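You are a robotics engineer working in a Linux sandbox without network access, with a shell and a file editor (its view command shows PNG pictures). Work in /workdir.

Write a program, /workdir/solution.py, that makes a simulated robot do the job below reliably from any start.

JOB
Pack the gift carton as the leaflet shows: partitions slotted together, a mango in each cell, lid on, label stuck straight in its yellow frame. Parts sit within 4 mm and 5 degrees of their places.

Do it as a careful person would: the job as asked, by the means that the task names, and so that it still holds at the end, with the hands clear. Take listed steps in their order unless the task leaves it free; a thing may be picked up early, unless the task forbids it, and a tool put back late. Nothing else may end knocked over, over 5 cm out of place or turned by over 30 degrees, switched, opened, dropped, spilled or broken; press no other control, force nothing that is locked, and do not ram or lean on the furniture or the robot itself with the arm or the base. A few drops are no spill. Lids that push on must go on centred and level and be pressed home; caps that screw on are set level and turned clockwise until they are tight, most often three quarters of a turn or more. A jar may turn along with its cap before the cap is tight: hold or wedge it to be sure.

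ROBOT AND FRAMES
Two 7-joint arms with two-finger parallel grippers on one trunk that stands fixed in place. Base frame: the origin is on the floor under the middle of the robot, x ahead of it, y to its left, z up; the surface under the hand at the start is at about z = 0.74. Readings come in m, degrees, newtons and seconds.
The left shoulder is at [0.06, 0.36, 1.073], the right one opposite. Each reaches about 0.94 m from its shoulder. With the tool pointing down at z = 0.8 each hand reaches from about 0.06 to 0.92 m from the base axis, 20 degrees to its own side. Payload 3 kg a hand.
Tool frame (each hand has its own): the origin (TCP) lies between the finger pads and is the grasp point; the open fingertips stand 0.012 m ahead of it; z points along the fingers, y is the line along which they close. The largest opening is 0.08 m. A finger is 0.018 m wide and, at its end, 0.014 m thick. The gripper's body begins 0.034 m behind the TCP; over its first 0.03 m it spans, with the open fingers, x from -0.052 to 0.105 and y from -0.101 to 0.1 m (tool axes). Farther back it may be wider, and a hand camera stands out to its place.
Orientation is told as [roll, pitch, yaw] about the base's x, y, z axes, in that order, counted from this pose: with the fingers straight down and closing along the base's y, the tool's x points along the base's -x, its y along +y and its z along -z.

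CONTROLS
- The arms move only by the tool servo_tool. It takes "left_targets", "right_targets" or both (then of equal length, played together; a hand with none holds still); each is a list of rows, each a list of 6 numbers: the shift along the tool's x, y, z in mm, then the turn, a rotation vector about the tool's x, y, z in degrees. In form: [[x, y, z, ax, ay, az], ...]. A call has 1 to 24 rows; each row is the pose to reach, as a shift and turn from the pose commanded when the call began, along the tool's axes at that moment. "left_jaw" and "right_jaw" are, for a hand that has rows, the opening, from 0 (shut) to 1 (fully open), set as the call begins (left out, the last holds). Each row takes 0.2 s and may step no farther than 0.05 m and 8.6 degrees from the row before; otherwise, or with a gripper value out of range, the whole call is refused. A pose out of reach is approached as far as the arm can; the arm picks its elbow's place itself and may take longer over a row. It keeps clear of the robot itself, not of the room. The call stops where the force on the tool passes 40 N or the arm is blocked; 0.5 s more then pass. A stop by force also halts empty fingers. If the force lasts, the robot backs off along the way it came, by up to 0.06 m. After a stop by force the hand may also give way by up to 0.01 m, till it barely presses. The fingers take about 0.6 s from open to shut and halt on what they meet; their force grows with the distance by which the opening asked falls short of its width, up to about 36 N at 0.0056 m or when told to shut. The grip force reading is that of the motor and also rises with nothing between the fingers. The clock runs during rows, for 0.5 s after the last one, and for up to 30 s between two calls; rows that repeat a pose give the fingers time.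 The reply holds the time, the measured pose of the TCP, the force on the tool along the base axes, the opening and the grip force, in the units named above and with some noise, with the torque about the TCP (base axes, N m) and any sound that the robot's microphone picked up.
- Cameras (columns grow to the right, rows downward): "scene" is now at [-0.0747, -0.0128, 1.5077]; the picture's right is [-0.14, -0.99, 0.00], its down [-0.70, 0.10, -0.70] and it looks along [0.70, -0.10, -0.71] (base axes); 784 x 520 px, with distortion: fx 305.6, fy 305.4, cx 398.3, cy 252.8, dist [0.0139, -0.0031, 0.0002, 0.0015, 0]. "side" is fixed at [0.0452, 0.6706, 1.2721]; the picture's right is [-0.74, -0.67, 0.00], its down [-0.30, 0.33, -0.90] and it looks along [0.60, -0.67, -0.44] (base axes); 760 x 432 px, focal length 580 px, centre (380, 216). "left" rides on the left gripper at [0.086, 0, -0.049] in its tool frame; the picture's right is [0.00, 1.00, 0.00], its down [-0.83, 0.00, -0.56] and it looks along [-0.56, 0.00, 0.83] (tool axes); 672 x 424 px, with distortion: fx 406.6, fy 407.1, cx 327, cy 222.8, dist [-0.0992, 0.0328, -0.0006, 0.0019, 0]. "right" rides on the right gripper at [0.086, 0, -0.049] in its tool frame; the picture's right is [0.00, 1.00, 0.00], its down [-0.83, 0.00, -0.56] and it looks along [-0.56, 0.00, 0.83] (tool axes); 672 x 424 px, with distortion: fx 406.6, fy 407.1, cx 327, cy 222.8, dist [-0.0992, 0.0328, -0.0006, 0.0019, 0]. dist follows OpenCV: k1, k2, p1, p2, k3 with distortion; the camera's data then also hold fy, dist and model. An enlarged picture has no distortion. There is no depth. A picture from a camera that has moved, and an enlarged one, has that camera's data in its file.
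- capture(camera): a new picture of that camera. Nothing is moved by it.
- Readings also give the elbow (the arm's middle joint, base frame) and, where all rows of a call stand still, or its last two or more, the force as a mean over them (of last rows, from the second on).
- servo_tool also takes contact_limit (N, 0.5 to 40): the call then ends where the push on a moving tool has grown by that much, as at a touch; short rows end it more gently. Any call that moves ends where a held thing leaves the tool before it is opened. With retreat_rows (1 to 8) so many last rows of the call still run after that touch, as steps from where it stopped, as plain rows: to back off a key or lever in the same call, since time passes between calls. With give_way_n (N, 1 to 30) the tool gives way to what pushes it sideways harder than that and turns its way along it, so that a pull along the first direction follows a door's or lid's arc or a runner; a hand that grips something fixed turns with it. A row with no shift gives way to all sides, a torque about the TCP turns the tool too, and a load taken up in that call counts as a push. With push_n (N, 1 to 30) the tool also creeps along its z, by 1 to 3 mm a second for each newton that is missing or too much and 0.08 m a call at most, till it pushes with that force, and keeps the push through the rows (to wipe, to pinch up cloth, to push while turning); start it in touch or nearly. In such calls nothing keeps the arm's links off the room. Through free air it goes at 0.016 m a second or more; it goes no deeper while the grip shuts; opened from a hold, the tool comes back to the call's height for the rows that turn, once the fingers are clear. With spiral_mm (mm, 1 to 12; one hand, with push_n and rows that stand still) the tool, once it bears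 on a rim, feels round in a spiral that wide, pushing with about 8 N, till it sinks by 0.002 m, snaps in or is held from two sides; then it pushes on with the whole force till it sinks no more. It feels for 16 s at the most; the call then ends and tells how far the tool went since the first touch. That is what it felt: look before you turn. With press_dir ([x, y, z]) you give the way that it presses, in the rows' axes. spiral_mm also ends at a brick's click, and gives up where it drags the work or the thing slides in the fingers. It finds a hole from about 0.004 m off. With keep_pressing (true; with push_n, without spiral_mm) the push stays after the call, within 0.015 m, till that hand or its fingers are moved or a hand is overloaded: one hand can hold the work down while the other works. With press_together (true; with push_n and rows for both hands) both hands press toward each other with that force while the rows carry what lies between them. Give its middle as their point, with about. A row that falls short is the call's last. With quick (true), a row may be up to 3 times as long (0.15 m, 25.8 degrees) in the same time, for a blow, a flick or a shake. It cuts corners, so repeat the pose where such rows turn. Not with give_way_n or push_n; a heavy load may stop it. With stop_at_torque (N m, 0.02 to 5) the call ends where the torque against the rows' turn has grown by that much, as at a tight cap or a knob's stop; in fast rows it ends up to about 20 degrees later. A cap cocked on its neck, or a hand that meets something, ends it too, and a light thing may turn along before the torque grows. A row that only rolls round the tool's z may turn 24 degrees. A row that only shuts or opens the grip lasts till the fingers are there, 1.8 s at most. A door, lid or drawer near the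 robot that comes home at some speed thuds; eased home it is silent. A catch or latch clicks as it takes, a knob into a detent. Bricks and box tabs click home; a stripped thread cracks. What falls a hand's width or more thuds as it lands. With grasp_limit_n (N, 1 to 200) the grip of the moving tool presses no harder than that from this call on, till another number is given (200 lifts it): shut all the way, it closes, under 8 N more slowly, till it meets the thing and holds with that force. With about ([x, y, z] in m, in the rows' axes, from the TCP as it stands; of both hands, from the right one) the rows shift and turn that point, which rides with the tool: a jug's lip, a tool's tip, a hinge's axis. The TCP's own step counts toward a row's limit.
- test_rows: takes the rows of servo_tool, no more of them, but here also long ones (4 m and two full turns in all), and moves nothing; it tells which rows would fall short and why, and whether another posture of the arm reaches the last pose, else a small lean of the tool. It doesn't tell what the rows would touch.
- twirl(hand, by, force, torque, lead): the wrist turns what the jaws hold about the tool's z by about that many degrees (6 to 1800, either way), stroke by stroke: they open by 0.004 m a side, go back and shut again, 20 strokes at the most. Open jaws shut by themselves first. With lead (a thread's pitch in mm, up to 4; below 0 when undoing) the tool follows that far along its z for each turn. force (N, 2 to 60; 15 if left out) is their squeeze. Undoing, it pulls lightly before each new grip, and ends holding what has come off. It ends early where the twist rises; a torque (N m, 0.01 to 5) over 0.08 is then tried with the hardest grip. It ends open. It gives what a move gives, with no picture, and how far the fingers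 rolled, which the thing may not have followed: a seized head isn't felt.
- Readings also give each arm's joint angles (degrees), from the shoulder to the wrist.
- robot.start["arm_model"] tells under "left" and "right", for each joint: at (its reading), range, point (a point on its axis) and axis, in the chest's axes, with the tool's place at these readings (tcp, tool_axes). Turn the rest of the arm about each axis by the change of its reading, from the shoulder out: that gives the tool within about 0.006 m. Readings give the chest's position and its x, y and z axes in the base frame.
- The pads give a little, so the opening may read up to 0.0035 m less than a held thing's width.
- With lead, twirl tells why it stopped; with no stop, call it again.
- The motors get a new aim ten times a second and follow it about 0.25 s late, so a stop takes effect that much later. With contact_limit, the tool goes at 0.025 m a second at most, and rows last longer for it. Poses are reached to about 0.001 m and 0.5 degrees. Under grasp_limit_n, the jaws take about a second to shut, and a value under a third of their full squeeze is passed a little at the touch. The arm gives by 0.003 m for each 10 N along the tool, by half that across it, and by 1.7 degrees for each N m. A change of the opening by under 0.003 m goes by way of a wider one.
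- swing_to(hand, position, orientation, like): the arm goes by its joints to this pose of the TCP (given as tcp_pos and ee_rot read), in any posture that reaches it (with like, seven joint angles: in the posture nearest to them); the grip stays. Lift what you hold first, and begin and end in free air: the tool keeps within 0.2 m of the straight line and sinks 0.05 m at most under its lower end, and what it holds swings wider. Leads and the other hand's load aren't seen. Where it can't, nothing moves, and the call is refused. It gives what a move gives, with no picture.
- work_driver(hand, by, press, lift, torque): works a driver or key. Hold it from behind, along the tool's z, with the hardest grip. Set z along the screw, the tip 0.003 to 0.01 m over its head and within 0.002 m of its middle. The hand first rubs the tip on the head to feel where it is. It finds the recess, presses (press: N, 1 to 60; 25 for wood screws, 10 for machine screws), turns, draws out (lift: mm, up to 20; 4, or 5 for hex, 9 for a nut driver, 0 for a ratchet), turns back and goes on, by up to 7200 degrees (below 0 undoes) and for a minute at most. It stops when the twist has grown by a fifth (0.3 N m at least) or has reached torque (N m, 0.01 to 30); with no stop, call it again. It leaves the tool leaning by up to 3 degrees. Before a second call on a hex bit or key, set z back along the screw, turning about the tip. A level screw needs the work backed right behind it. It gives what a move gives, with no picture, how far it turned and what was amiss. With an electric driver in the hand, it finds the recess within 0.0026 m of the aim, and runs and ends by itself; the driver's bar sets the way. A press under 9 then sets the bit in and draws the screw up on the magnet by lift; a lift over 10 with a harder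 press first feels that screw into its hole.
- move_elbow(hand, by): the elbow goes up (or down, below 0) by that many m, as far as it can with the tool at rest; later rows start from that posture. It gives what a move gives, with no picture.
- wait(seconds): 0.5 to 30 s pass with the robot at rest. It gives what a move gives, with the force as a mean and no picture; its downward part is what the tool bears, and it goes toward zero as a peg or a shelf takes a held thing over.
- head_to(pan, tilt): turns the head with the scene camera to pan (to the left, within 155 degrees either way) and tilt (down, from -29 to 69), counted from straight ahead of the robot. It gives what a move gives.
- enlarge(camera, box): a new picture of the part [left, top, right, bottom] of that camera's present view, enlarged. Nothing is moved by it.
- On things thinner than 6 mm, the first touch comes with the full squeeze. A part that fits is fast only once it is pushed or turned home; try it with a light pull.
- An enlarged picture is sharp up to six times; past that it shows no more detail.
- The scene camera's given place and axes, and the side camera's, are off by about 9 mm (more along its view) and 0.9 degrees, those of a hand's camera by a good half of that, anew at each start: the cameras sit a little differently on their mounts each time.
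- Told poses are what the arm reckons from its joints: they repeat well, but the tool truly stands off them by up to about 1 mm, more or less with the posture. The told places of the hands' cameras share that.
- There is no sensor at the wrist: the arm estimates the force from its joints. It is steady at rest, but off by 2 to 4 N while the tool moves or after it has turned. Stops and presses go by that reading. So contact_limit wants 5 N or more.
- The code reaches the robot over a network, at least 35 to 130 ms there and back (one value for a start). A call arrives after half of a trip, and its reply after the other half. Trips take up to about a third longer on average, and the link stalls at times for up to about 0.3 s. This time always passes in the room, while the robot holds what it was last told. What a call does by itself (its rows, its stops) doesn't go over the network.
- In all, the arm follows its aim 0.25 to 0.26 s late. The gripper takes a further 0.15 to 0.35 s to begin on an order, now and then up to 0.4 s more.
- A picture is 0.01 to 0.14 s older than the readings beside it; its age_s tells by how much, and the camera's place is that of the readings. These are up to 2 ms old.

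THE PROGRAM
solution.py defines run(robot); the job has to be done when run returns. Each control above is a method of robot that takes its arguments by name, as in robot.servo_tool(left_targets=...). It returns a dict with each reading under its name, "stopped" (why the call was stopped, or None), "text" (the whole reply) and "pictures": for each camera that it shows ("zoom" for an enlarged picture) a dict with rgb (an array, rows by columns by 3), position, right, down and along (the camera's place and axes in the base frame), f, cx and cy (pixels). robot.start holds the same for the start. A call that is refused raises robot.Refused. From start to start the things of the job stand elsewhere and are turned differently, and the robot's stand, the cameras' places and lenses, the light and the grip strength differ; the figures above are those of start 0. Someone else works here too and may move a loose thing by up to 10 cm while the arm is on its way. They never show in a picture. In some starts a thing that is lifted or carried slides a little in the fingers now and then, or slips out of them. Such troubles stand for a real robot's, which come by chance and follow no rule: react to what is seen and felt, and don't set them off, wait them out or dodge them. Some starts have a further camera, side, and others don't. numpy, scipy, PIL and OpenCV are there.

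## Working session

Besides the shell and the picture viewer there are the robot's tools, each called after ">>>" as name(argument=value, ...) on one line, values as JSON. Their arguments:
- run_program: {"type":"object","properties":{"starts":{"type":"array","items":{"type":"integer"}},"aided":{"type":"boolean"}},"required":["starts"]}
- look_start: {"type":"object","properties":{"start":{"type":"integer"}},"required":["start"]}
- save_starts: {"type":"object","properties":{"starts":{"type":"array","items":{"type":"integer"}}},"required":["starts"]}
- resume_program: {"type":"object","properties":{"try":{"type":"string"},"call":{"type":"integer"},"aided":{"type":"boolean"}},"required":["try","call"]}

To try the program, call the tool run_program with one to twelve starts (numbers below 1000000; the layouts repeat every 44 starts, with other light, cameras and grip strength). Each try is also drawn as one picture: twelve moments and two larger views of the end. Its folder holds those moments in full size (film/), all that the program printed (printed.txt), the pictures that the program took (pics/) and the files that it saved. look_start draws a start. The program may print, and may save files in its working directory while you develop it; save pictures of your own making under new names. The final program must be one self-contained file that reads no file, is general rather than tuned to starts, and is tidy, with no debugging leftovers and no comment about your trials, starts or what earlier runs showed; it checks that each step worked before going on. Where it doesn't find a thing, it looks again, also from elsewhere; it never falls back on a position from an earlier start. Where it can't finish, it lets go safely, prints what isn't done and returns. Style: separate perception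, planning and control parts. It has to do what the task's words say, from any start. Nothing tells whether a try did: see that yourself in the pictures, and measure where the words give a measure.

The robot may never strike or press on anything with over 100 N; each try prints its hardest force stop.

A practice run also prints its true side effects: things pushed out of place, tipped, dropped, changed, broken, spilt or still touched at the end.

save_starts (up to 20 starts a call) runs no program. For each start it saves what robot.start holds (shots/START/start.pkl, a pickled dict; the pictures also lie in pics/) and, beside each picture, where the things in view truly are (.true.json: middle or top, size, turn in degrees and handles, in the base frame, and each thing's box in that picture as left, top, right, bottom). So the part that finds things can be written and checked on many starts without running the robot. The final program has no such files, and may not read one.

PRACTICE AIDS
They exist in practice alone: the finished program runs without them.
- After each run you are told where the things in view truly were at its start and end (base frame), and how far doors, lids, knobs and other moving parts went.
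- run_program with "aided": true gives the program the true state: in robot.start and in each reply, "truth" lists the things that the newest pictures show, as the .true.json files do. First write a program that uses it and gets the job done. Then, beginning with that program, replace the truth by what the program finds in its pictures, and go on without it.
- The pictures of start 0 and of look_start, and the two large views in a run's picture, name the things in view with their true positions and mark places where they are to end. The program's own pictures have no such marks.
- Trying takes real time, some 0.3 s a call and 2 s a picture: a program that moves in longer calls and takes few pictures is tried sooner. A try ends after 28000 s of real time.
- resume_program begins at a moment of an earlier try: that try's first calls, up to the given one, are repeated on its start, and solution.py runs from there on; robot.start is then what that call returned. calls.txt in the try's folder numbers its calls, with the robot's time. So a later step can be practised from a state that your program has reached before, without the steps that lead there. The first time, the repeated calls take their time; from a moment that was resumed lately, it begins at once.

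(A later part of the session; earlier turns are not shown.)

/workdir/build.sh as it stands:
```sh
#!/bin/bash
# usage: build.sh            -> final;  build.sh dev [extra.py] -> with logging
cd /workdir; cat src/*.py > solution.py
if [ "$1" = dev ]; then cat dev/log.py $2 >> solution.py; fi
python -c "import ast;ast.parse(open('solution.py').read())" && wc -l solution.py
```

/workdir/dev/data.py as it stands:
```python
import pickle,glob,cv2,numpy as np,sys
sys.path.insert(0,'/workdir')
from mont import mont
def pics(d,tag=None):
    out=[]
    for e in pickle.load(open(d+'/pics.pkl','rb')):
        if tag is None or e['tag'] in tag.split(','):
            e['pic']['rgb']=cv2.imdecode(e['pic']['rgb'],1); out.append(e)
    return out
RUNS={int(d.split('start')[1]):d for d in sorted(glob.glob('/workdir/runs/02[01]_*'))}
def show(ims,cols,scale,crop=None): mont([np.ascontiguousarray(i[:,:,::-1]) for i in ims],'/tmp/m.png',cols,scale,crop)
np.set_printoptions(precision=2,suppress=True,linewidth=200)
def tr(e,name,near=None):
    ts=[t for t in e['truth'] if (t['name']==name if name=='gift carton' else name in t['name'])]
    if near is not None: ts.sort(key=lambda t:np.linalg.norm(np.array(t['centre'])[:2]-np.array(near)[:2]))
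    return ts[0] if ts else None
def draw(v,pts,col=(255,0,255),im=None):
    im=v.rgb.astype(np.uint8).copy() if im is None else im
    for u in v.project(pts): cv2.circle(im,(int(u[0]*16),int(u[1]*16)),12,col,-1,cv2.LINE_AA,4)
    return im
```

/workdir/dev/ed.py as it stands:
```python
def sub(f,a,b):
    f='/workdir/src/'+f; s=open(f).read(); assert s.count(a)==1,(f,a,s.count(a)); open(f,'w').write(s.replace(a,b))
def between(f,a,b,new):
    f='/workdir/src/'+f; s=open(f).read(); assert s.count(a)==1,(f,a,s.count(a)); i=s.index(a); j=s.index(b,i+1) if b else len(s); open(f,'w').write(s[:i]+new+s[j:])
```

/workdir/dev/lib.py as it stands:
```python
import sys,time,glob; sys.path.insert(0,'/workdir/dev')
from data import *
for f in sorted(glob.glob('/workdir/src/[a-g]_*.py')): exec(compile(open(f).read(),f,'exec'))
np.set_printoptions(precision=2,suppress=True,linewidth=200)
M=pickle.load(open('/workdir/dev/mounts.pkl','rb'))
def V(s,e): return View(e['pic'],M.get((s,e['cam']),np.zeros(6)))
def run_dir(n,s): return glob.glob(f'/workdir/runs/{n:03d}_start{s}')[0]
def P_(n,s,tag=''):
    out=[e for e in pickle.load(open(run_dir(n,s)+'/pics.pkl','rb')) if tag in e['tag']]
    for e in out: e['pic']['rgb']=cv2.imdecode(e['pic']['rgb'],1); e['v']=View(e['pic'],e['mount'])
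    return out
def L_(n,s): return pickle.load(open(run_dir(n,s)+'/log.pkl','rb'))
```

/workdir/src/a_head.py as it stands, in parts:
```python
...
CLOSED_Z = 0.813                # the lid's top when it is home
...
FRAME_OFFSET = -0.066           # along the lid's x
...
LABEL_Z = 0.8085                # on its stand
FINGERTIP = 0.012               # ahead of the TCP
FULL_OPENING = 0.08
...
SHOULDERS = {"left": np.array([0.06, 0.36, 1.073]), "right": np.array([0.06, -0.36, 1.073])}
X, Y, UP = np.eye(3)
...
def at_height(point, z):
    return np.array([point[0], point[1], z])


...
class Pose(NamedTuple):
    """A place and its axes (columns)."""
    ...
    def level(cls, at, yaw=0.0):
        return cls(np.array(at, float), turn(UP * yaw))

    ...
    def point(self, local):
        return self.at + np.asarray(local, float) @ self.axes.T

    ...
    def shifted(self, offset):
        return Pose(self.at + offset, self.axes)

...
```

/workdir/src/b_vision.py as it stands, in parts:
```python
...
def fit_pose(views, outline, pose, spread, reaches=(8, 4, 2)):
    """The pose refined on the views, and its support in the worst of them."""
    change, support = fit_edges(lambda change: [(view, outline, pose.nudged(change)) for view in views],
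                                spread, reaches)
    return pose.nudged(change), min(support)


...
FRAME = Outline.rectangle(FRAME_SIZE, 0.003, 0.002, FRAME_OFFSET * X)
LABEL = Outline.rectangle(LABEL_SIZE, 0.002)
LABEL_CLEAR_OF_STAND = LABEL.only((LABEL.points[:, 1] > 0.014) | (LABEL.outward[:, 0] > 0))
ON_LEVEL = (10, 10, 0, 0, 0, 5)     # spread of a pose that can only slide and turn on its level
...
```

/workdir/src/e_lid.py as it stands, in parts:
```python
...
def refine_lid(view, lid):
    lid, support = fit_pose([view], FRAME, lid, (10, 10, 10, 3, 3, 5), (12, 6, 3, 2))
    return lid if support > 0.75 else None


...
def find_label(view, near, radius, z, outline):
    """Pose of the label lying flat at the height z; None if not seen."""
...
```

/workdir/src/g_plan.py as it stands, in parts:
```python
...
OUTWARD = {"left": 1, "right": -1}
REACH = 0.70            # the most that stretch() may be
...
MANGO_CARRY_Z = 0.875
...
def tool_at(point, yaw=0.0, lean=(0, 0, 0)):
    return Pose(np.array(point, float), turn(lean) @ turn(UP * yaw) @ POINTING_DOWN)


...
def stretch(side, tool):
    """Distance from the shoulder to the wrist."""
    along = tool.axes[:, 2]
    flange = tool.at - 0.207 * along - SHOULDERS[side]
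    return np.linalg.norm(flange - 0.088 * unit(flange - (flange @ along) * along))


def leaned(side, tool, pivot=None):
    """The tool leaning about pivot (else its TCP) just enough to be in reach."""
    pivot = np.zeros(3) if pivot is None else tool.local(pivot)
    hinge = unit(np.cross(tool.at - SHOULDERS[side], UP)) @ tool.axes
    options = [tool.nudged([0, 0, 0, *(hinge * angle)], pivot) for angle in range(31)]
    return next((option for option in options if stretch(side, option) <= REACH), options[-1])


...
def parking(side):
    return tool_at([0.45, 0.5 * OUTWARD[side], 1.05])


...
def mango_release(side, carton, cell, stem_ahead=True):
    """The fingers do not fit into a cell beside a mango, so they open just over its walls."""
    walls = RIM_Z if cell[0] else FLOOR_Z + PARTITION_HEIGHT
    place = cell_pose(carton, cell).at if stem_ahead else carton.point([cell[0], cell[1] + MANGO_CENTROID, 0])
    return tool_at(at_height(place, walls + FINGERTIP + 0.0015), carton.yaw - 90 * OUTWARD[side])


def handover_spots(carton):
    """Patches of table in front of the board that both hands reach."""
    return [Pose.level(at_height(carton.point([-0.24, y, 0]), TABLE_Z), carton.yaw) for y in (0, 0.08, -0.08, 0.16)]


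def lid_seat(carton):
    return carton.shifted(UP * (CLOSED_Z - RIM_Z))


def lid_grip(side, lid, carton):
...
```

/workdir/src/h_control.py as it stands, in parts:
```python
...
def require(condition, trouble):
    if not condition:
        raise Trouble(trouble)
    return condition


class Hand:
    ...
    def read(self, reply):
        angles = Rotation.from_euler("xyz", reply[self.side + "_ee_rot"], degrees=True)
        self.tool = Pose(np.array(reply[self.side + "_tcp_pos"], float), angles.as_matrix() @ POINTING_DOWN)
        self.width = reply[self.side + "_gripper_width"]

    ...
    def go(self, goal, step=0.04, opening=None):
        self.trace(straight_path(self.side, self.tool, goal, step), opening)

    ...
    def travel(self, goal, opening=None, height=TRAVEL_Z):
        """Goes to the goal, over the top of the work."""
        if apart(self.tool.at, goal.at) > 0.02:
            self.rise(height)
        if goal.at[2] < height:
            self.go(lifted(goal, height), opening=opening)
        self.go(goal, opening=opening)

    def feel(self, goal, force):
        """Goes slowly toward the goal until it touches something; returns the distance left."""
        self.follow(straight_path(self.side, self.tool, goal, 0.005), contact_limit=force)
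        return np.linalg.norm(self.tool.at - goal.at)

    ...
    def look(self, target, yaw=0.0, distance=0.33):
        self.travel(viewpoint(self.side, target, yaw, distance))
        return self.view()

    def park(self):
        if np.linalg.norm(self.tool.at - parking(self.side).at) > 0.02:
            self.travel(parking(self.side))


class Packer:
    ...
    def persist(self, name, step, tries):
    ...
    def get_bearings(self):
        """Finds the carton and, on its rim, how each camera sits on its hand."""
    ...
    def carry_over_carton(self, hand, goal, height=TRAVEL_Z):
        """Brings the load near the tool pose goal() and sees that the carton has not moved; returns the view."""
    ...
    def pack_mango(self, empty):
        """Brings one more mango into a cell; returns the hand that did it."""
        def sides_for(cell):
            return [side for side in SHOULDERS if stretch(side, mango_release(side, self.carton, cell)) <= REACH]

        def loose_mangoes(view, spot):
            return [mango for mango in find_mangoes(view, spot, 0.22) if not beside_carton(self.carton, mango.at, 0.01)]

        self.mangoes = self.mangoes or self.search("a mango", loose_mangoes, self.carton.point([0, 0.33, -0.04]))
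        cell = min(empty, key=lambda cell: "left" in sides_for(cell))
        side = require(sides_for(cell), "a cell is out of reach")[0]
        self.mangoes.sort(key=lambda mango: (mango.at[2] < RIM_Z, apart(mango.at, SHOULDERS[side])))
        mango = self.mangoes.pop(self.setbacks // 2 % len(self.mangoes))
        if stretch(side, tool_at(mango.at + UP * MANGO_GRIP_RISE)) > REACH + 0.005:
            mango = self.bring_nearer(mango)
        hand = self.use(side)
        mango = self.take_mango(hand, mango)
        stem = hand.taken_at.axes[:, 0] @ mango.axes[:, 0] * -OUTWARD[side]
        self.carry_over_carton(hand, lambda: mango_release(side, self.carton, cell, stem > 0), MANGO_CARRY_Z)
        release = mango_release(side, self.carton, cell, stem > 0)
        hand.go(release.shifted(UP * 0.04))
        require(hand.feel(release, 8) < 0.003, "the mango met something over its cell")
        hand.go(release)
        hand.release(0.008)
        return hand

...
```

```bash
cd /workdir/dev && python - <<'E'
from ed import *
sub('g_plan.py','''    return tool_at(at_height(place, walls + FINGERTIP + 0.0015), carton.yaw - 90 * OUTWARD[side])
''','''    return tool_at(at_height(place, walls + FINGERTIP + 0.0015), carton.yaw - 90 * OUTWARD[side])


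def side_for_cell(carton, cell):
    """The left hand, which is nearer to the mangoes, unless it has to stretch too far."""
    return min(SHOULDERS, key=lambda side: max(REACH, stretch(side, mango_release(side, carton, cell))))


def leaned_over_walls(side, tool):
    tool = leaned(side, tool)
    return tool.shifted(UP * FULL_OPENING / 2 * abs(tool.axes[2, 1]))
''')
sub('h_control.py','''        def sides_for(cell):
            return [side for side in SHOULDERS if stretch(side, mango_release(side, self.carton, cell)) <= REACH]

''','''        def release():
            return leaned_over_walls(side, mango_release(side, self.carton, cell, stem > 0))

''')
sub('h_control.py','''        cell = min(empty, key=lambda cell: "left" in sides_for(cell))
        side = require(sides_for(cell), "a cell is out of reach")[0]
''','''        cell = min(empty, key=lambda cell: side_for_cell(self.carton, cell) == "left")
        side = side_for_cell(self.carton, cell)
''')
sub('h_control.py','''        self.carry_over_carton(hand, lambda: mango_release(side, self.carton, cell, stem > 0), MANGO_CARRY_Z)
        release = mango_release(side, self.carton, cell, stem > 0)
        hand.go(release.shifted(UP * 0.04))
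        require(hand.feel(release, 8) < 0.003, "the mango met something over its cell")
        hand.go(release)
''','''        self.carry_over_carton(hand, release, MANGO_CARRY_Z)
        hand.go(release().shifted(UP * 0.04))
        require(hand.feel(release(), 8) < 0.003, "the mango met something over its cell")
        hand.go(release())
''')
sub('h_control.py','''            self.travel(parking(self.side))
''','''            self.travel(parking(self.side))
            self.read(self.robot.move_elbow(hand=self.side, by=0.2))    # else it wanders inward, move by move
''')
E
python - <<'E'
from lib import *
for s in (27,34,33,28,32):
    L=L_(29,s); print('start',s)
    lid=[t for t in L[-2][1]['truth'] if 'lid' in t['name']]
    for i,(tag,r) in enumerate(L):
        if 't' in r and ('take_label' in tag or 'lay_label' in tag):
            t=[t for t in r['truth'] if 'label' in t['name']]
            if s in (27,34) : print(i,tag[-22:],(np.array(r['right_tcp_pos'])*1000).round(1),np.round(r['right_ee_rot']),r['right_gripper_width'],t and ((np.array(t[0]['centre'])*1000).round(),t[0]['yaw'],t[0]['tilt']))
E
```

```text
start 27
262 /search/look/travel/go [ 702.  -362.9 1020.2] [0. 0. 0.] 0.0384 (array([ 797., -360.,  808.]), -90.0, 0)
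264 e_label/look/travel/go [ 783.1 -361.3  932.8] [ 0. -0.  1.] 0.0384 (array([ 797., -360.,  808.]), -90.0, 0)
266 l/take_label/travel/go [ 797.8 -334.5  914.7] [-35.   0.   0.] 0.0515 (array([ 797., -360.,  808.]), -90.0, 0)
267 l/take_label/travel/go [ 796.4 -334.7  871.4] [-35.   0.   1.] 0.0515 (array([ 797., -360.,  808.]), -90.0, 0)
268 l/take_label/settle/go [ 796.4 -334.6  811.8] [-35.  -0.   1.] 0.0515 (array([ 797., -360.,  808.]), -90.0, 0)
269 l/take_label/settle/go [ 797.5 -334.6  810.9] [-35.   0.   1.] 0.0515 (array([ 797., -360.,  808.]), -90.0, 0)
270 stick_label/take_label [ 797.  -362.4  841.3] [-35.  -0.   1.] 0.0515 (array([ 797., -364.,  822.]), -90.0, 28)
271 stick_label/take_label [ 797.3 -357.   838. ] [-35.   0.   1.] 0.0394 (array([ 797., -364.,  821.]), -90.0, 27)
272 stick_label/take_label [ 797.5 -353.4  835. ] [-35.   0.   0.] 0.0314 (array([ 797., -364.,  821.]), -90.0, 27)
273 stick_label/take_label [ 797.1 -349.8  831.6] [-35.  -0.   1.] 0.0205 (array([ 797., -364.,  821.]), -90.0, 27)
274 stick_label/take_label [ 796.4 -345.6  829.2] [-35.   0.   1.] 0.0102 (array([ 797., -364.,  822.]), -90.0, 27)
275 stick_label/take_label [ 797.2 -340.6  826.7] [-35.   0.   1.] 0.0006 (array([ 797., -365.,  820.]), -90.0, 13)
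276 ck_label/take_label/go [ 797.8 -360.9  876.2] [-35.   0.   1.] 0.0003 (array([ 797., -375.,  853.]), -92.0, 57)
277 bel/take_label/rise/go [ 797.7 -360.9  934.8] [-35.   0.   1.] 0.0006 (array([ 797., -375.,  911.]), -92.0, 58)
278 ick_label/lay_label/go [578.4 -72.1 933.8] [-25.   0.   0.] 0.0006 (array([578., -83., 908.]), -93.0, 67)
279 el/lay_label/settle/go [579.3 -73.7 878.2] [-25.  -0.  -0.] 0.0006 (array([579., -84., 853.]), -93.0, 67)
280 el/lay_label/settle/go [578.2 -72.1 879. ] [-25.   0.   0.] 0.0006 (array([578., -83., 853.]), -93.0, 67)
281 /stick_label/lay_label [578.6 -54.8 836.1] [ 0. -0. -0.] 0.0006 (array([579., -78., 828.]), -91.0, 16)
282 /stick_label/lay_label [579.6 -51.8 836.3] [ 0. -0. -0.] 0.0051 (array([579., -74., 828.]), -91.0, 18)
283 /stick_label/lay_label [578.6 -48.9 835.2] [ 0. -0. -0.] 0.0109 (array([578., -70., 828.]), -91.0, 23)
284 /stick_label/lay_label [578.3 -46.1 836.5] [-0.  0. -0.] 0.017 (array([578., -68., 827.]), -91.0, 25)
285 /stick_label/lay_label [579.  -42.3 834.1] [-0.  0. -0.] 0.023 (array([578., -64., 821.]), -91.0, 12)
286 /stick_label/lay_label [579.1 -40.  830.2] [0. 0. 0.] 0.0282 (array([578., -63., 814.]), -90.0, 1)
287 /stick_label/lay_label [578.3 -37.7 826.4] [ 0. -0. -0.] 0.0339 (array([578., -63., 813.]), -90.0, 0)
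288 ick_label/lay_label/go [578.9 -37.3 856. ] [ 0. -0. -0.] 0.0339 (array([578., -63., 813.]), -90.0, 0)
start 34
242 /search/look/travel/go [ 699.3 -357.9 1021.7] [ 0. -0. -0.] 0.0385 (array([ 797., -360.,  808.]), -90.0, 0)
244 e_label/look/travel/go [ 782.8 -358.9  932.2] [-0.  0.  0.] 0.0385 (array([ 797., -360.,  808.]), -90.0, 0)
246 l/take_label/travel/go [ 796.1 -331.9  915.5] [-35.  -0.   1.] 0.0525 (array([ 797., -360.,  808.]), -90.0, 0)
247 l/take_label/travel/go [ 796.2 -331.4  871.2] [-35.   0.   0.] 0.0525 (array([ 797., -360.,  808.]), -90.0, 0)
248 l/take_label/settle/go [ 796.3 -331.9  811.1] [-35.   0.   1.] 0.0525 (array([ 797., -360.,  808.]), -90.0, 0)
249 l/take_label/settle/go [ 796.3 -331.8  811.3] [-35.   0.   1.] 0.0525 (array([ 797., -360.,  808.]), -90.0, 0)
250 stick_label/take_label [ 796.5 -359.5  841.2] [-35.   0.   1.] 0.0525 (array([ 797., -366.,  819.]), -90.0, 4)
251 stick_label/take_label [ 796.7 -355.1  837.7] [-35.   0.   0.] 0.0403 (array([ 797., -364.,  821.]), -90.0, 25)
252 stick_label/take_label [ 796.6 -351.1  834.5] [-35.   0.   1.] 0.0314 (array([ 797., -364.,  821.]), -90.0, 25)
253 stick_label/take_label [ 796.3 -346.4  832.2] [-35.  -0.   0.] 0.02 (array([ 797., -364.,  821.]), -90.0, 25)
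254 stick_label/take_label [ 796.4 -342.9  829.3] [-35.   0.   1.] 0.0096 (array([ 797., -364.,  821.]), -90.0, 26)
255 stick_label/take_label [ 796.4 -338.   826.9] [-35.   0.   0.] 0.0004 (array([ 797., -362.,  821.]), -90.0, 17)
256 ck_label/take_label/go [ 796.8 -357.8  876.8] [-35.   0.   0.] 0.0004 (array([ 797., -371.,  855.]), -91.0, 57)
257 bel/take_label/rise/go [ 796.5 -357.9  935.3] [-35.   0.   0.] 0.0004 (array([ 797., -372.,  914.]), -91.0, 57)
258 ick_label/lay_label/go [576.6 -65.1 930.7] [-25.   0.   0.] 0.0004 (array([577., -75., 907.]), -91.0, 66)
259 el/lay_label/settle/go [576.9 -65.9 878.5] [-25.  -0.   0.] 0.0004 (array([577., -76., 855.]), -89.0, 67)
260 el/lay_label/settle/go [577.  -65.9 878.7] [-25.   0.  -0.] 0.0004 (array([577., -76., 855.]), -91.0, 67)
261 /stick_label/lay_label [576.5 -46.7 836.1] [-0.  0.  0.] 0.0004 (array([576., -69., 829.]), -90.0, 21)
262 /stick_label/lay_label [575.9 -44.7 836.3] [-0.  0.  0.] 0.0059 (array([576., -66., 829.]), -90.0, 22)
263 /stick_label/lay_label [576.3 -41.8 836.1] [ 0.  0. -0.] 0.0107 (array([576., -62., 829.]), -90.0, 26)
264 /stick_label/lay_label [576.1 -38.4 836.1] [-0. -0.  0.] 0.0166 (array([576., -60., 827.]), -90.0, 24)
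265 /stick_label/lay_label [576.1 -36.1 833.4] [0. 0. 0.] 0.0229 (array([576., -57., 823.]), -90.0, 12)
266 /stick_label/lay_label [576.4 -32.6 830.6] [-0.  0.  0.] 0.0278 (array([576., -55., 813.]), -90.0, 0)
267 /stick_label/lay_label [576.6 -30.3 826.3] [-0.  0.  0.] 0.0337 (array([576., -55., 813.]), -90.0, 0)
268 ick_label/lay_label/go [576.6 -30.3 856.1] [-0.  0.  0.] 0.0337 (array([576., -55., 813.]), -90.0, 0)
start 33
start 28
start 32
```

```bash
cd /workdir/dev && python - <<'E'
from lib import *
for s in (27,34,33,28,32):
    P=P_(29,s); print('start',s,P[-1]['mount'])
    lid=None
    for e in P:
        if 'lid_is_home' in e['tag'] or 'look_at_frame' in e['tag']:
            v=e['v']; c=Pose(*e['carton']); t=tr(e,'lid')
            if 'lid_is_home' in e['tag']:
                lid=refine_lid(v,lid_seat(c)); print('  home',e['call'],lid and (lid.at*1000,round(lid.yaw,2),round(lid.tilt,1)),t['centre'],t['yaw'])
            else:
                lid,sup=fit_pose([v],FRAME,Pose.level(at_height(lid.at,CLOSED_Z),lid.yaw),ON_LEVEL,(12,6,3,2))
                lab=find_label(v,at_height(lid.point(FRAME_OFFSET*X),CLOSED_Z),0.04,CLOSED_Z+.0005,LABEL)
                print('  frame',e['call'],lid.point(FRAME_OFFSET*X)*1000,round(lid.yaw,2),round(sup,2),t['centre'],lab and lab.at*1000)
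                if e['call']>P[-1]['call']-60 and s==27 and lab: break
        if 'take_label/look' in e['tag']:
            t=tr(e,'label'); lab=find_label(e['v'],np.array(t['centre']),0.05,LABEL_Z,LABEL_CLEAR_OF_STAND); print('  stand',lab.at*1000,round(lab.yaw,1),t['centre'])
E
```

```text
start 27 [-0.85 -4.22  9.95 -0.41  0.3   0.69]
  home 259 (array([644.55, -63.66, 813.07]), -0.1, 0.1) [0.645, -0.062, 0.81] -90.0
  frame 261 [578.73 -63.6  813.  ] -0.15 1.0 [0.645, -0.062, 0.81] None
  stand [ 797.27 -362.02  808.5 ] 0.7 [0.797, -0.36, 0.808]
  frame 291 [578.18 -60.63 813.  ] -0.22 1.0 [0.644, -0.059, 0.81] [578.08 -64.9  813.5 ]
  frame 314 [578.38 -60.43 813.  ] -0.19 1.0 [0.644, -0.059, 0.81] [578.25 -64.69 813.5 ]
  frame 316 [578.49 -60.41 813.  ] -0.2 1.0 [0.644, -0.059, 0.81] [578.35 -64.68 813.5 ]
  frame 339 [578.64 -60.78 813.  ] -0.2 1.0 [0.645, -0.059, 0.81] [578.48 -65.04 813.5 ]
start 34 [-0.13  4.69 -5.62  0.35 -0.3   0.55]
  home 239 (array([642.25, -56.16, 812.54]), 0.21, 0.2) [0.643, -0.057, 0.81] -90.0
  frame 241 [576.42 -56.4  813.  ] 0.25 1.0 [0.643, -0.057, 0.81] None
  stand [ 796.59 -359.35  808.5 ] 0.6 [0.797, -0.36, 0.808]
  frame 271 [577.64 -56.47 813.  ] 0.22 1.0 [0.644, -0.057, 0.81] [575.83 -54.1  813.5 ]
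  frame 294 [577.56 -56.28 813.  ] 0.23 1.0 [0.644, -0.057, 0.81] [575.78 -53.92 813.5 ]
start 33 [3.81 0.95 2.69 1.03 0.4  0.78]
  home 287 (array([ 646.21, -159.23,  812.86]), -0.77, 0.2) [0.645, -0.16, 0.81] -91.0
  frame 289 [ 580.19 -158.61  813.  ] -0.81 1.0 [0.645, -0.16, 0.81] None
  stand [ 798.27 -459.45  808.5 ] 0.5 [0.797, -0.46, 0.808]
  frame 319 [ 579.91 -157.16  813.  ] -0.87 1.0 [0.645, -0.159, 0.81] [ 579.11 -159.    813.5 ]
  frame 342 [ 579.99 -157.04  813.  ] -0.87 1.0 [0.645, -0.159, 0.81] [ 579.18 -158.89  813.5 ]
start 28 [-2.44 -0.32 -4.14 -0.98  0.13 -0.39]
  home 252 (array([ 641.62, -104.33,  812.67]), 0.06, 0.2) [0.642, -0.106, 0.81] -90.0
  frame 254 [ 575.63 -104.62  813.  ] 0.08 1.0 [0.642, -0.106, 0.81] None
  stand [ 797.06 -408.55  808.5 ] 0.6 [0.797, -0.41, 0.808]
  frame 284 [ 575.66 -103.95  813.  ] 0.08 1.0 [0.642, -0.106, 0.81] [ 576.   -102.84  813.5 ]
  frame 307 [ 575.76 -104.18  813.  ] 0.08 1.0 [0.642, -0.106, 0.81] [ 576.09 -103.08  813.5 ]
start 32 [ 0.19 -5.02  0.64  0.01 -0.89 -0.96]
  home 230 (array([644.65, -61.09, 813.38]), 0.07, 0.2) [0.644, -0.061, 0.81] -90.0
  frame 232 [578.94 -61.04 813.  ] 0.02 1.0 [0.644, -0.061, 0.81] None
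  stand [ 798.48 -360.21  808.5 ] 0.5 [0.797, -0.36, 0.808]
  frame 262 [578.97 -58.85 813.  ] 0.04 1.0 [0.644, -0.059, 0.81] [578.2  -59.07 813.5 ]
  frame 285 [579.06 -58.76 813.  ] -0.0 1.0 [0.644, -0.059, 0.81] [578.27 -58.98 813.5 ]
```

```bash
cd /workdir/dev && python - <<'E'
from lib import *
for n,s in ((29,27),(29,34),(29,33),(29,28),(29,32),(23,7),(23,8),(23,11),(23,14),(22,1)):
    L=L_(n,s); out=[]
    for i,(tag,r) in enumerate(L):
        if 't' in r and ('lay_label' in tag or 'take_label/rise' in tag):
            t=[t for t in r['truth'] if 'lid' in t['name']]; l=[t for t in r['truth'] if 'label' in t['name']]
            out.append((round(t[0]['centre'][1]*1000) if t else None, l and round(l[0]['centre'][1]*1000)))
    print(n,s,' '.join(f'{a}/{b}' for a,b in out))
E
ls /workdir/runs/029_start27/ /workdir/runs/029_start27/film | head -30; sed -n 276,292p /workdir/runs/029_start27/calls.txt | cut -c1-150
```

```text
29 27 -62/-375 -62/-83 -62/-84 -62/-83 -62/-78 -60/-74 -59/-70 -59/-68 -59/-64 -59/-63 -59/-63 -59/-63
29 34 -57/-372 -57/-75 -57/-76 -57/-76 -58/-69 -58/-66 -57/-62 -57/-60 -57/-57 -57/-55 -57/-55 -57/-55
29 33 -160/-476 -160/-180 -160/-181 -160/-181 -160/-172 -160/-170 -160/-167 -159/-163 -159/-160 -159/-160 -159/-160 -159/-160
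29 28 -106/-422 -106/-123 -106/-125 -106/-125 -106/-118 -106/-115 -106/-111 -106/-109 -106/-106 -106/-105 -106/-105 -106/-105
29 32 -61/-373 -61/-80 -61/-81 -61/-80 -61/-74 -59/-71 -59/-67 -59/-64 -59/-61 -59/-59 -59/-59 -59/-59
23 7 -10/-325 -10/-29 -10/-30 -10/-31 -10/-24 -8/-21 -8/-19 -8/-16 -8/-11 -8/-10 -8/-10
23 8 -57/-375 -57/-77 -57/-78 -57/-77 -60/-70 -58/-68 -58/-66 -58/-63 -57/-58 -57/-58 -57/-58
23 11 -59/-374 -59/-79 -59/-80 -59/-79 -60/-72 -59/-70 -59/-68 -59/-64 -59/-60 -59/-60 -59/-60
23 14 40/-274 40/20 40/20 40/19 39/26 40/29 40/31 40/35 40/38 40/39 40/39
22 1 -57/-374 -57/-76 -57/-77 -57/-77 -58/-70 -57/-68 -57/-66 -56/-62 -56/-57 -56/-57 -56/-57
/workdir/runs/029_start27/:
calls.txt
film
film.png
log.pkl
pics
pics.pkl
printed.txt
solution.py

/workdir/runs/029_start27/film:
00_0s.png
01_27s.png
02_52s.png
03_82s.png
04_111s.png
05_141s.png
06_180s.png
07_226s.png
08_283s.png
09_373s.png
10_461s.png
11_550s.png
276 419.7 s servo_tool
277 420.9 s servo_tool
278 423.7 s servo_tool
279 425.1 s servo_tool
280 426.1 s servo_tool
281 428.4 s servo_tool
282 429.6 s servo_tool
283 430.8 s servo_tool
284 432.0 s servo_tool
285 433.2 s servo_tool
286 434.4 s servo_tool
287 435.6 s servo_tool
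288 437.7 s servo_tool
289 438.9 s servo_tool
290 439.9 s servo_tool
291 440.0 s capture
292 441.8 s servo_tool
```

```bash
cd /workdir && cat dev/x_label.py && cat > dev/x_label.py <<'E'
def _main(packer):
    packer.get_bearings()
    packer.persist("lid", packer.close_lid, 3)
    lay = packer.lay_label
    def show_label(hand, place, skew):
        left = packer.hands["left"]
        for lean in (45, 68):
            tool = tool_at(packer.lid.point([-0.03, 0, 0.19]), 0, X * lean)
            hand.go(tool)
            left.look(tool.point([0, 0, 0.035]), -90, 0.3)
        left.park()
        hand.go(tool_at(hand.tool.at, 0, X * -25))
        lay(hand, place, skew)
    packer.lay_label = show_label
    packer.persist("label", packer.stick_label, 1)
E
./build.sh dev dev/x_label.py
```

```text
def _main(packer):
    hand = packer.hands['right']; robot = packer.robot
    hand.mount = np.zeros(6)
    place = Pose.level(PLACE[:3], PLACE[3])
    path = label_roll_on(place, 0)
    hand.trace(path); hand.view()
    for opening, h in STEPS:
        hand.trace([finger_at(place, 44.3 - 35, h, 0, 0, -opening / 1000)] * 2, opening / 1000); hand.view()
    hand.go(hand.tool.shifted(UP * 0.03), 0.005); hand.view()
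1519 solution.py
```

>>> run_program(starts=[27,34,33,30,24,35,36,37], aided=true)

```text
start 27: the program ran to its end; ended at 174 s after 97 calls; force stops 0; side effects: none; picture: runs/030_start27/film.png
truly, at the start (base frame, m): two-slot partition middle [0.645, 0.105, 0.774], turned 0.0 degrees; one-slot partition middle [0.645, 0.14, 0.774], turned 0.0 degrees; one-slot partition middle [0.645, 0.175, 0.774], turned 0.0 degrees; gift mango middle [0.535, 0.245, 0.773], turned 2.0 degrees; gift mango middle [0.536, 0.344, 0.773], turned 175.0 degrees; gift mango middle [0.65, 0.252, 0.772], turned -4.0 degrees; gift mango middle [0.653, 0.335, 0.773], turned 1.0 degrees; gift mango middle [0.771, 0.254, 0.773], turned -178.0 degrees; gift mango middle [0.77, 0.335, 0.773], turned -4.0 degrees; carton lid middle [0.6, -0.426, 0.774], turned 63.0 degrees; class label middle [0.797, -0.36, 0.808], turned -90.0 degrees; gift carton middle [0.645, -0.06, 0.779], turned -90.0 degrees; gift carton board middle [0.645, -0.06, 0.774], turned -90.0 degrees; folded orange t-shirt middle [0.644, 0.557, 0.769], turned -89.0 degrees; folded orange t-shirt middle [0.638, 0.563, 0.75], turned -91.0 degrees
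truly, at the end (base frame, m): two-slot partition middle [0.645, 0.105, 0.774], turned 0.0 degrees; one-slot partition middle [0.645, 0.14, 0.774], turned 0.0 degrees; one-slot partition middle [0.645, 0.175, 0.774], turned 0.0 degrees; gift mango middle [0.535, 0.245, 0.773], turned 2.0 degrees; gift mango middle [0.536, 0.344, 0.773], turned 175.0 degrees; gift mango middle [0.65, 0.252, 0.772], turned -4.0 degrees; gift mango middle [0.653, 0.335, 0.773], turned 1.0 degrees; gift mango middle [0.771, 0.254, 0.773], turned -178.0 degrees; gift mango middle [0.77, 0.335, 0.773], turned -4.0 degrees; carton lid middle [0.644, -0.062, 0.81], turned -90.0 degrees; class label middle [0.798, -0.394, 0.808], turned -93.0 degrees; gift carton middle [0.645, -0.06, 0.779], turned -90.0 degrees; gift carton board middle [0.645, -0.06, 0.774], turned -90.0 degrees; folded orange t-shirt middle [0.644, 0.557, 0.769], turned -89.0 degrees; folded orange t-shirt middle [0.638, 0.563, 0.75], turned -91.0 degrees; gift carton leaflet middle [0.935, -0.06, 0.873], turned -90.0 degrees
label: it does not lie on the lid

start 34: the program ran to its end; ended at 195 s after 118 calls; force stops 0; side effects: none; picture: runs/030_start34/film.png
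truly, at the start (base frame, m): two-slot partition middle [0.645, 0.105, 0.774], turned 0.0 degrees; one-slot partition middle [0.645, 0.14, 0.774], turned 0.0 degrees; one-slot partition middle [0.645, 0.175, 0.774], turned 0.0 degrees; gift mango middle [0.535, 0.245, 0.773], turned 2.0 degrees; gift mango middle [0.536, 0.344, 0.773], turned 175.0 degrees; gift mango middle [0.65, 0.252, 0.772], turned -4.0 degrees; gift mango middle [0.653, 0.335, 0.773], turned 1.0 degrees; gift mango middle [0.771, 0.254, 0.773], turned -178.0 degrees; gift mango middle [0.77, 0.335, 0.773], turned -4.0 degrees; carton lid middle [0.564, -0.446, 0.773], turned 22.0 degrees; class label middle [0.797, -0.36, 0.808], turned -90.0 degrees; gift carton middle [0.645, -0.06, 0.779], turned -90.0 degrees; gift carton board middle [0.645, -0.06, 0.774], turned -90.0 degrees; folded orange t-shirt middle [0.644, 0.557, 0.769], turned -89.0 degrees; folded orange t-shirt middle [0.638, 0.563, 0.75], turned -91.0 degrees
truly, at the end (base frame, m): two-slot partition middle [0.645, 0.105, 0.774], turned 0.0 degrees; one-slot partition middle [0.645, 0.14, 0.774], turned 0.0 degrees; one-slot partition middle [0.645, 0.175, 0.774], turned 0.0 degrees; gift mango middle [0.535, 0.245, 0.773], turned 2.0 degrees; gift mango middle [0.536, 0.344, 0.773], turned 175.0 degrees; gift mango middle [0.65, 0.252, 0.772], turned -4.0 degrees; gift mango middle [0.653, 0.335, 0.773], turned 1.0 degrees; gift mango middle [0.771, 0.254, 0.773], turned -178.0 degrees; gift mango middle [0.77, 0.335, 0.773], turned -4.0 degrees; carton lid middle [0.643, -0.057, 0.81], turned -90.0 degrees; class label middle [0.577, -0.059, 0.813], turned -90.0 degrees; gift carton middle [0.644, -0.058, 0.779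], turned -90.0 degrees; gift carton board middle [0.645, -0.06, 0.774], turned -90.0 degrees; folded orange t-shirt middle [0.644, 0.557, 0.769], turned -89.0 degrees; folded orange t-shirt middle [0.638, 0.563, 0.75], turned -91.0 degrees; gift carton leaflet middle [0.941, -0.063, 0.873], turned -91.0 degrees
The label is 2.0 mm and 0.1 degrees off its place.

start 33: the program ran to its end; ended at 191 s after 118 calls; force stops 0; side effects: none; picture: runs/030_start33/film.png
truly, at the start (base frame, m): two-slot partition middle [0.645, 0.005, 0.774], turned 0.0 degrees; one-slot partition middle [0.645, 0.04, 0.774], turned 0.0 degrees; one-slot partition middle [0.645, 0.075, 0.774], turned 0.0 degrees; gift mango middle [0.535, 0.145, 0.773], turned 2.0 degrees; gift mango middle [0.536, 0.244, 0.773], turned 175.0 degrees; gift mango middle [0.436, 0.01, 0.765], turned 113.0 degrees; gift mango middle [0.653, 0.235, 0.773], turned 1.0 degrees; gift mango middle [0.771, 0.154, 0.773], turned -178.0 degrees; gift mango middle [0.77, 0.235, 0.773], turned -4.0 degrees; carton lid middle [0.589, -0.532, 0.774], turned -96.0 degrees; class label middle [0.797, -0.46, 0.808], turned -90.0 degrees; gift carton middle [0.645, -0.16, 0.779], turned -90.0 degrees; gift carton board middle [0.645, -0.16, 0.774], turned -90.0 degrees; folded orange t-shirt middle [0.644, 0.457, 0.769], turned -89.0 degrees; folded orange t-shirt middle [0.638, 0.463, 0.75], turned -91.0 degrees; gift carton leaflet middle [0.944, -0.187, 0.873], turned -91.0 degrees
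truly, at the end (base frame, m): two-slot partition middle [0.645, 0.005, 0.774], turned 0.0 degrees; one-slot partition middle [0.645, 0.04, 0.774], turned 0.0 degrees; one-slot partition middle [0.645, 0.075, 0.774], turned 0.0 degrees; gift mango middle [0.535, 0.145, 0.773], turned 2.0 degrees; gift mango middle [0.536, 0.244, 0.773], turned 175.0 degrees; gift mango middle [0.436, 0.01, 0.765], turned 113.0 degrees; gift mango middle [0.653, 0.235, 0.773], turned 1.0 degrees; gift mango middle [0.771, 0.154, 0.773], turned -178.0 degrees; gift mango middle [0.77, 0.235, 0.773], turned -4.0 degrees; carton lid middle [0.644, -0.158, 0.81], turned -90.0 degrees; class label middle [0.578, -0.157, 0.813], turned -90.0 degrees; gift carton middle [0.645, -0.16, 0.779], turned -90.0 degrees; gift carton board middle [0.645, -0.16, 0.774], turned -90.0 degrees; folded orange t-shirt middle [0.644, 0.457, 0.769], turned -89.0 degrees; folded orange t-shirt middle [0.638, 0.463, 0.75], turned -91.0 degrees; gift carton leaflet middle [0.944, -0.187, 0.873], turned -91.0 degrees
The label is 0.7 mm and 0.2 degrees off its place.

start 30: the program ran to its end; ended at 179 s after 95 calls; force stops 0; side effects: none; picture: runs/030_start30/film.png
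truly, at the start (base frame, m): two-slot partition middle [0.695, 0.055, 0.774], turned 0.0 degrees; one-slot partition middle [0.695, 0.09, 0.774], turned 0.0 degrees; one-slot partition middle [0.695, 0.125, 0.774], turned 0.0 degrees; gift mango middle [0.585, 0.195, 0.773], turned 2.0 degrees; gift mango middle [0.586, 0.294, 0.773], turned 175.0 degrees; gift mango middle [0.7, 0.202, 0.772], turned -4.0 degrees; gift mango middle [0.703, 0.285, 0.773], turned 1.0 degrees; gift mango middle [0.821, 0.204, 0.773], turned -178.0 degrees; gift mango middle [0.82, 0.285, 0.773], turned -4.0 degrees; carton lid middle [0.637, -0.456, 0.774], turned 10.0 degrees; class label middle [0.847, -0.41, 0.808], turned -90.0 degrees; gift carton middle [0.695, -0.11, 0.779], turned -90.0 degrees; gift carton board middle [0.695, -0.11, 0.774], turned -90.0 degrees; folded orange t-shirt middle [0.694, 0.507, 0.769], turned -89.0 degrees; folded orange t-shirt middle [0.688, 0.513, 0.75], turned -91.0 degrees; gift carton leaflet middle [0.988, -0.171, 0.873], turned -91.0 degrees
truly, at the end (base frame, m): two-slot partition middle [0.695, 0.055, 0.774], turned 0.0 degrees; one-slot partition middle [0.695, 0.09, 0.774], turned 0.0 degrees; one-slot partition middle [0.695, 0.125, 0.774], turned 0.0 degrees; gift mango middle [0.585, 0.195, 0.773], turned 2.0 degrees; gift mango middle [0.586, 0.294, 0.773], turned 175.0 degrees; gift mango middle [0.7, 0.202, 0.772], turned -4.0 degrees; gift mango middle [0.703, 0.285, 0.773], turned 1.0 degrees; gift mango middle [0.821, 0.204, 0.773], turned -178.0 degrees; gift mango middle [0.82, 0.285, 0.773], turned -4.0 degrees; carton lid middle [0.695, -0.111, 0.81], turned -90.0 degrees; class label middle [0.845, -0.465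, 0.78], turned -93.0 degrees; gift carton middle [0.695, -0.11, 0.779], turned -90.0 degrees; gift carton board middle [0.695, -0.11, 0.774], turned -90.0 degrees; folded orange t-shirt middle [0.694, 0.507, 0.769], turned -89.0 degrees; folded orange t-shirt middle [0.688, 0.513, 0.75], turned -91.0 degrees; gift carton leaflet middle [0.988, -0.171, 0.873], turned -91.0 degrees
label: it does not lie on the lid

start 24: the program ran to its end; ended at 193 s after 118 calls; force stops 0; side effects: none; picture: runs/030_start24/film.png
truly, at the start (base frame, m): two-slot partition middle [0.695, 0.205, 0.774], turned 0.0 degrees; one-slot partition middle [0.695, 0.24, 0.774], turned 0.0 degrees; one-slot partition middle [0.695, 0.275, 0.774], turned 0.0 degrees; gift mango middle [0.585, 0.345, 0.773], turned 2.0 degrees; gift mango middle [0.586, 0.444, 0.773], turned 175.0 degrees; gift mango middle [0.7, 0.352, 0.772], turned -4.0 degrees; gift mango middle [0.703, 0.435, 0.773], turned 1.0 degrees; gift mango middle [0.821, 0.355, 0.773], turned -178.0 degrees; gift mango middle [0.82, 0.436, 0.773], turned -4.0 degrees; carton lid middle [0.603, -0.346, 0.773], turned -87.0 degrees; class label middle [0.847, -0.26, 0.808], turned -90.0 degrees; gift carton middle [0.695, 0.04, 0.779], turned -90.0 degrees; gift carton board middle [0.695, 0.04, 0.774], turned -90.0 degrees
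truly, at the end (base frame, m): two-slot partition middle [0.695, 0.205, 0.774], turned 0.0 degrees; one-slot partition middle [0.695, 0.24, 0.774], turned 0.0 degrees; one-slot partition middle [0.695, 0.275, 0.774], turned 0.0 degrees; gift mango middle [0.585, 0.345, 0.773], turned 2.0 degrees; gift mango middle [0.586, 0.444, 0.773], turned 175.0 degrees; gift mango middle [0.7, 0.352, 0.772], turned -4.0 degrees; gift mango middle [0.703, 0.435, 0.773], turned 1.0 degrees; gift mango middle [0.821, 0.355, 0.773], turned -178.0 degrees; gift mango middle [0.82, 0.436, 0.773], turned -4.0 degrees; carton lid middle [0.693, 0.042, 0.81], turned -90.0 degrees; class label middle [0.629, 0.04, 0.813], turned -91.0 degrees; gift carton middle [0.695, 0.04, 0.779], turned -90.0 degrees; gift carton board middle [0.695, 0.04, 0.774], turned -90.0 degrees; gift carton leaflet middle [0.991, -0.016, 0.873], turned -91.0 degrees; folded orange t-shirt middle [0.693, 0.658, 0.769], turned -89.0 degrees; folded orange t-shirt middle [0.687, 0.663, 0.75], turned -91.0 degrees
The label is 1.8 mm and 0.6 degrees off its place.

start 35: the program ran to its end; ended at 162 s after 95 calls; force stops 0; side effects: none; picture: runs/030_start35/film.png
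truly, at the start (base frame, m): two-slot partition middle [0.645, 0.105, 0.774], turned 0.0 degrees; one-slot partition middle [0.645, 0.14, 0.774], turned 0.0 degrees; one-slot partition middle [0.645, 0.175, 0.774], turned 0.0 degrees; gift mango middle [0.535, 0.245, 0.773], turned 2.0 degrees; gift mango middle [0.536, 0.344, 0.773], turned 175.0 degrees; gift mango middle [0.65, 0.252, 0.772], turned -4.0 degrees; gift mango middle [0.653, 0.335, 0.773], turned 1.0 degrees; gift mango middle [0.771, 0.254, 0.773], turned -178.0 degrees; gift mango middle [0.77, 0.335, 0.773], turned -4.0 degrees; carton lid middle [0.544, -0.424, 0.773], turned 9.0 degrees; class label middle [0.797, -0.36, 0.808], turned -90.0 degrees; gift carton middle [0.645, -0.06, 0.779], turned -90.0 degrees; gift carton board middle [0.645, -0.06, 0.774], turned -90.0 degrees; folded orange t-shirt middle [0.644, 0.557, 0.769], turned -89.0 degrees; folded orange t-shirt middle [0.638, 0.563, 0.75], turned -91.0 degrees
truly, at the end (base frame, m): two-slot partition middle [0.645, 0.105, 0.774], turned 0.0 degrees; one-slot partition middle [0.645, 0.14, 0.774], turned 0.0 degrees; one-slot partition middle [0.645, 0.175, 0.774], turned 0.0 degrees; gift mango middle [0.535, 0.245, 0.773], turned 2.0 degrees; gift mango middle [0.536, 0.344, 0.773], turned 175.0 degrees; gift mango middle [0.65, 0.252, 0.772], turned -4.0 degrees; gift mango middle [0.653, 0.335, 0.773], turned 1.0 degrees; gift mango middle [0.771, 0.254, 0.773], turned -178.0 degrees; gift mango middle [0.77, 0.335, 0.773], turned -4.0 degrees; carton lid middle [0.644, -0.061, 0.81], turned -90.0 degrees; class label middle [0.798, -0.392, 0.808], turned -87.0 degrees; gift carton middle [0.645, -0.06, 0.779],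 turned -90.0 degrees; gift carton board middle [0.645, -0.06, 0.774], turned -90.0 degrees; folded orange t-shirt middle [0.644, 0.557, 0.769], turned -89.0 degrees; folded orange t-shirt middle [0.638, 0.563, 0.75], turned -91.0 degrees; gift carton leaflet middle [0.935, -0.06, 0.873], turned -90.0 degrees
label: it does not lie on the lid

start 36: the program ran to its end; ended at 170 s after 95 calls; force stops 0; side effects: none; picture: runs/030_start36/film.png
truly, at the start (base frame, m): two-slot partition middle [0.645, 0.205, 0.774], turned 0.0 degrees; one-slot partition middle [0.645, 0.24, 0.774], turned 0.0 degrees; one-slot partition middle [0.645, 0.275, 0.774], turned 0.0 degrees; gift mango middle [0.535, 0.345, 0.773], turned 2.0 degrees; gift mango middle [0.536, 0.444, 0.773], turned 175.0 degrees; gift mango middle [0.65, 0.352, 0.772], turned -4.0 degrees; gift mango middle [0.653, 0.435, 0.773], turned 1.0 degrees; gift mango middle [0.771, 0.355, 0.773], turned -178.0 degrees; gift mango middle [0.77, 0.436, 0.773], turned -4.0 degrees; carton lid middle [0.631, -0.346, 0.774], turned -87.0 degrees; class label middle [0.797, -0.26, 0.808], turned -90.0 degrees; gift carton middle [0.645, 0.04, 0.779], turned -90.0 degrees; gift carton board middle [0.645, 0.04, 0.774], turned -90.0 degrees; folded orange t-shirt middle [0.643, 0.658, 0.769], turned -89.0 degrees; folded orange t-shirt middle [0.637, 0.663, 0.75], turned -91.0 degrees
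truly, at the end (base frame, m): two-slot partition middle [0.645, 0.205, 0.774], turned 0.0 degrees; one-slot partition middle [0.645, 0.24, 0.774], turned 0.0 degrees; one-slot partition middle [0.645, 0.275, 0.774], turned 0.0 degrees; gift mango middle [0.535, 0.345, 0.773], turned 2.0 degrees; gift mango middle [0.536, 0.444, 0.773], turned 175.0 degrees; gift mango middle [0.65, 0.352, 0.772], turned -4.0 degrees; gift mango middle [0.653, 0.435, 0.773], turned 1.0 degrees; gift mango middle [0.771, 0.355, 0.773], turned -178.0 degrees; gift mango middle [0.77, 0.436, 0.773], turned -4.0 degrees; carton lid middle [0.646, 0.041, 0.81], turned -90.0 degrees; class label middle [0.798, -0.282, 0.808], turned -89.0 degrees; gift carton middle [0.645, 0.04, 0.779], turned -90.0 degrees; gift carton board middle [0.645, 0.04, 0.774], turned -90.0 degrees; folded orange t-shirt middle [0.643, 0.658, 0.769], turned -89.0 degrees; gift carton leaflet middle [0.937, 0.051, 0.873], turned -90.0 degrees; folded orange t-shirt middle [0.637, 0.663, 0.75], turned -91.0 degrees
label: it does not lie on the lid

start 37: the program ran to its end; ended at 190 s after 118 calls; force stops 0; side effects: none; picture: runs/030_start37/film.png
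truly, at the start (base frame, m): two-slot partition middle [0.645, 0.205, 0.774], turned 0.0 degrees; one-slot partition middle [0.645, 0.24, 0.774], turned 0.0 degrees; one-slot partition middle [0.645, 0.275, 0.774], turned 0.0 degrees; gift mango middle [0.535, 0.345, 0.773], turned 2.0 degrees; gift mango middle [0.536, 0.444, 0.773], turned 175.0 degrees; gift mango middle [0.65, 0.352, 0.772], turned -4.0 degrees; gift mango middle [0.653, 0.435, 0.773], turned 1.0 degrees; gift mango middle [0.771, 0.355, 0.773], turned -178.0 degrees; gift mango middle [0.77, 0.436, 0.773], turned -4.0 degrees; carton lid middle [0.591, -0.316, 0.774], turned -177.0 degrees; class label middle [0.797, -0.26, 0.808], turned -90.0 degrees; gift carton middle [0.645, 0.04, 0.779], turned -90.0 degrees; gift carton board middle [0.645, 0.04, 0.774], turned -90.0 degrees; gift carton leaflet middle [0.947, -0.078, 0.873], turned -90.0 degrees; folded orange t-shirt middle [0.643, 0.658, 0.769], turned -89.0 degrees; folded orange t-shirt middle [0.637, 0.663, 0.75], turned -91.0 degrees
truly, at the end (base frame, m): two-slot partition middle [0.645, 0.205, 0.774], turned 0.0 degrees; one-slot partition middle [0.645, 0.24, 0.774], turned 0.0 degrees; one-slot partition middle [0.645, 0.275, 0.774], turned 0.0 degrees; gift mango middle [0.535, 0.345, 0.773], turned 2.0 degrees; gift mango middle [0.536, 0.444, 0.773], turned 175.0 degrees; gift mango middle [0.65, 0.352, 0.772], turned -4.0 degrees; gift mango middle [0.653, 0.435, 0.773], turned 1.0 degrees; gift mango middle [0.771, 0.355, 0.773], turned -178.0 degrees; gift mango middle [0.77, 0.436, 0.773], turned -4.0 degrees; carton lid middle [0.644, 0.043, 0.81], turned -91.0 degrees; class label middle [0.579, 0.043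, 0.813], turned -91.0 degrees; gift carton middle [0.645, 0.042, 0.779], turned -91.0 degrees; gift carton board middle [0.645, 0.04, 0.774], turned -90.0 degrees; folded orange t-shirt middle [0.643, 0.658, 0.769], turned -89.0 degrees; folded orange t-shirt middle [0.637, 0.663, 0.75], turned -91.0 degrees; gift carton leaflet middle [0.947, -0.078, 0.873], turned -90.0 degrees
The label is 1.4 mm and 0.3 degrees off its place.
```

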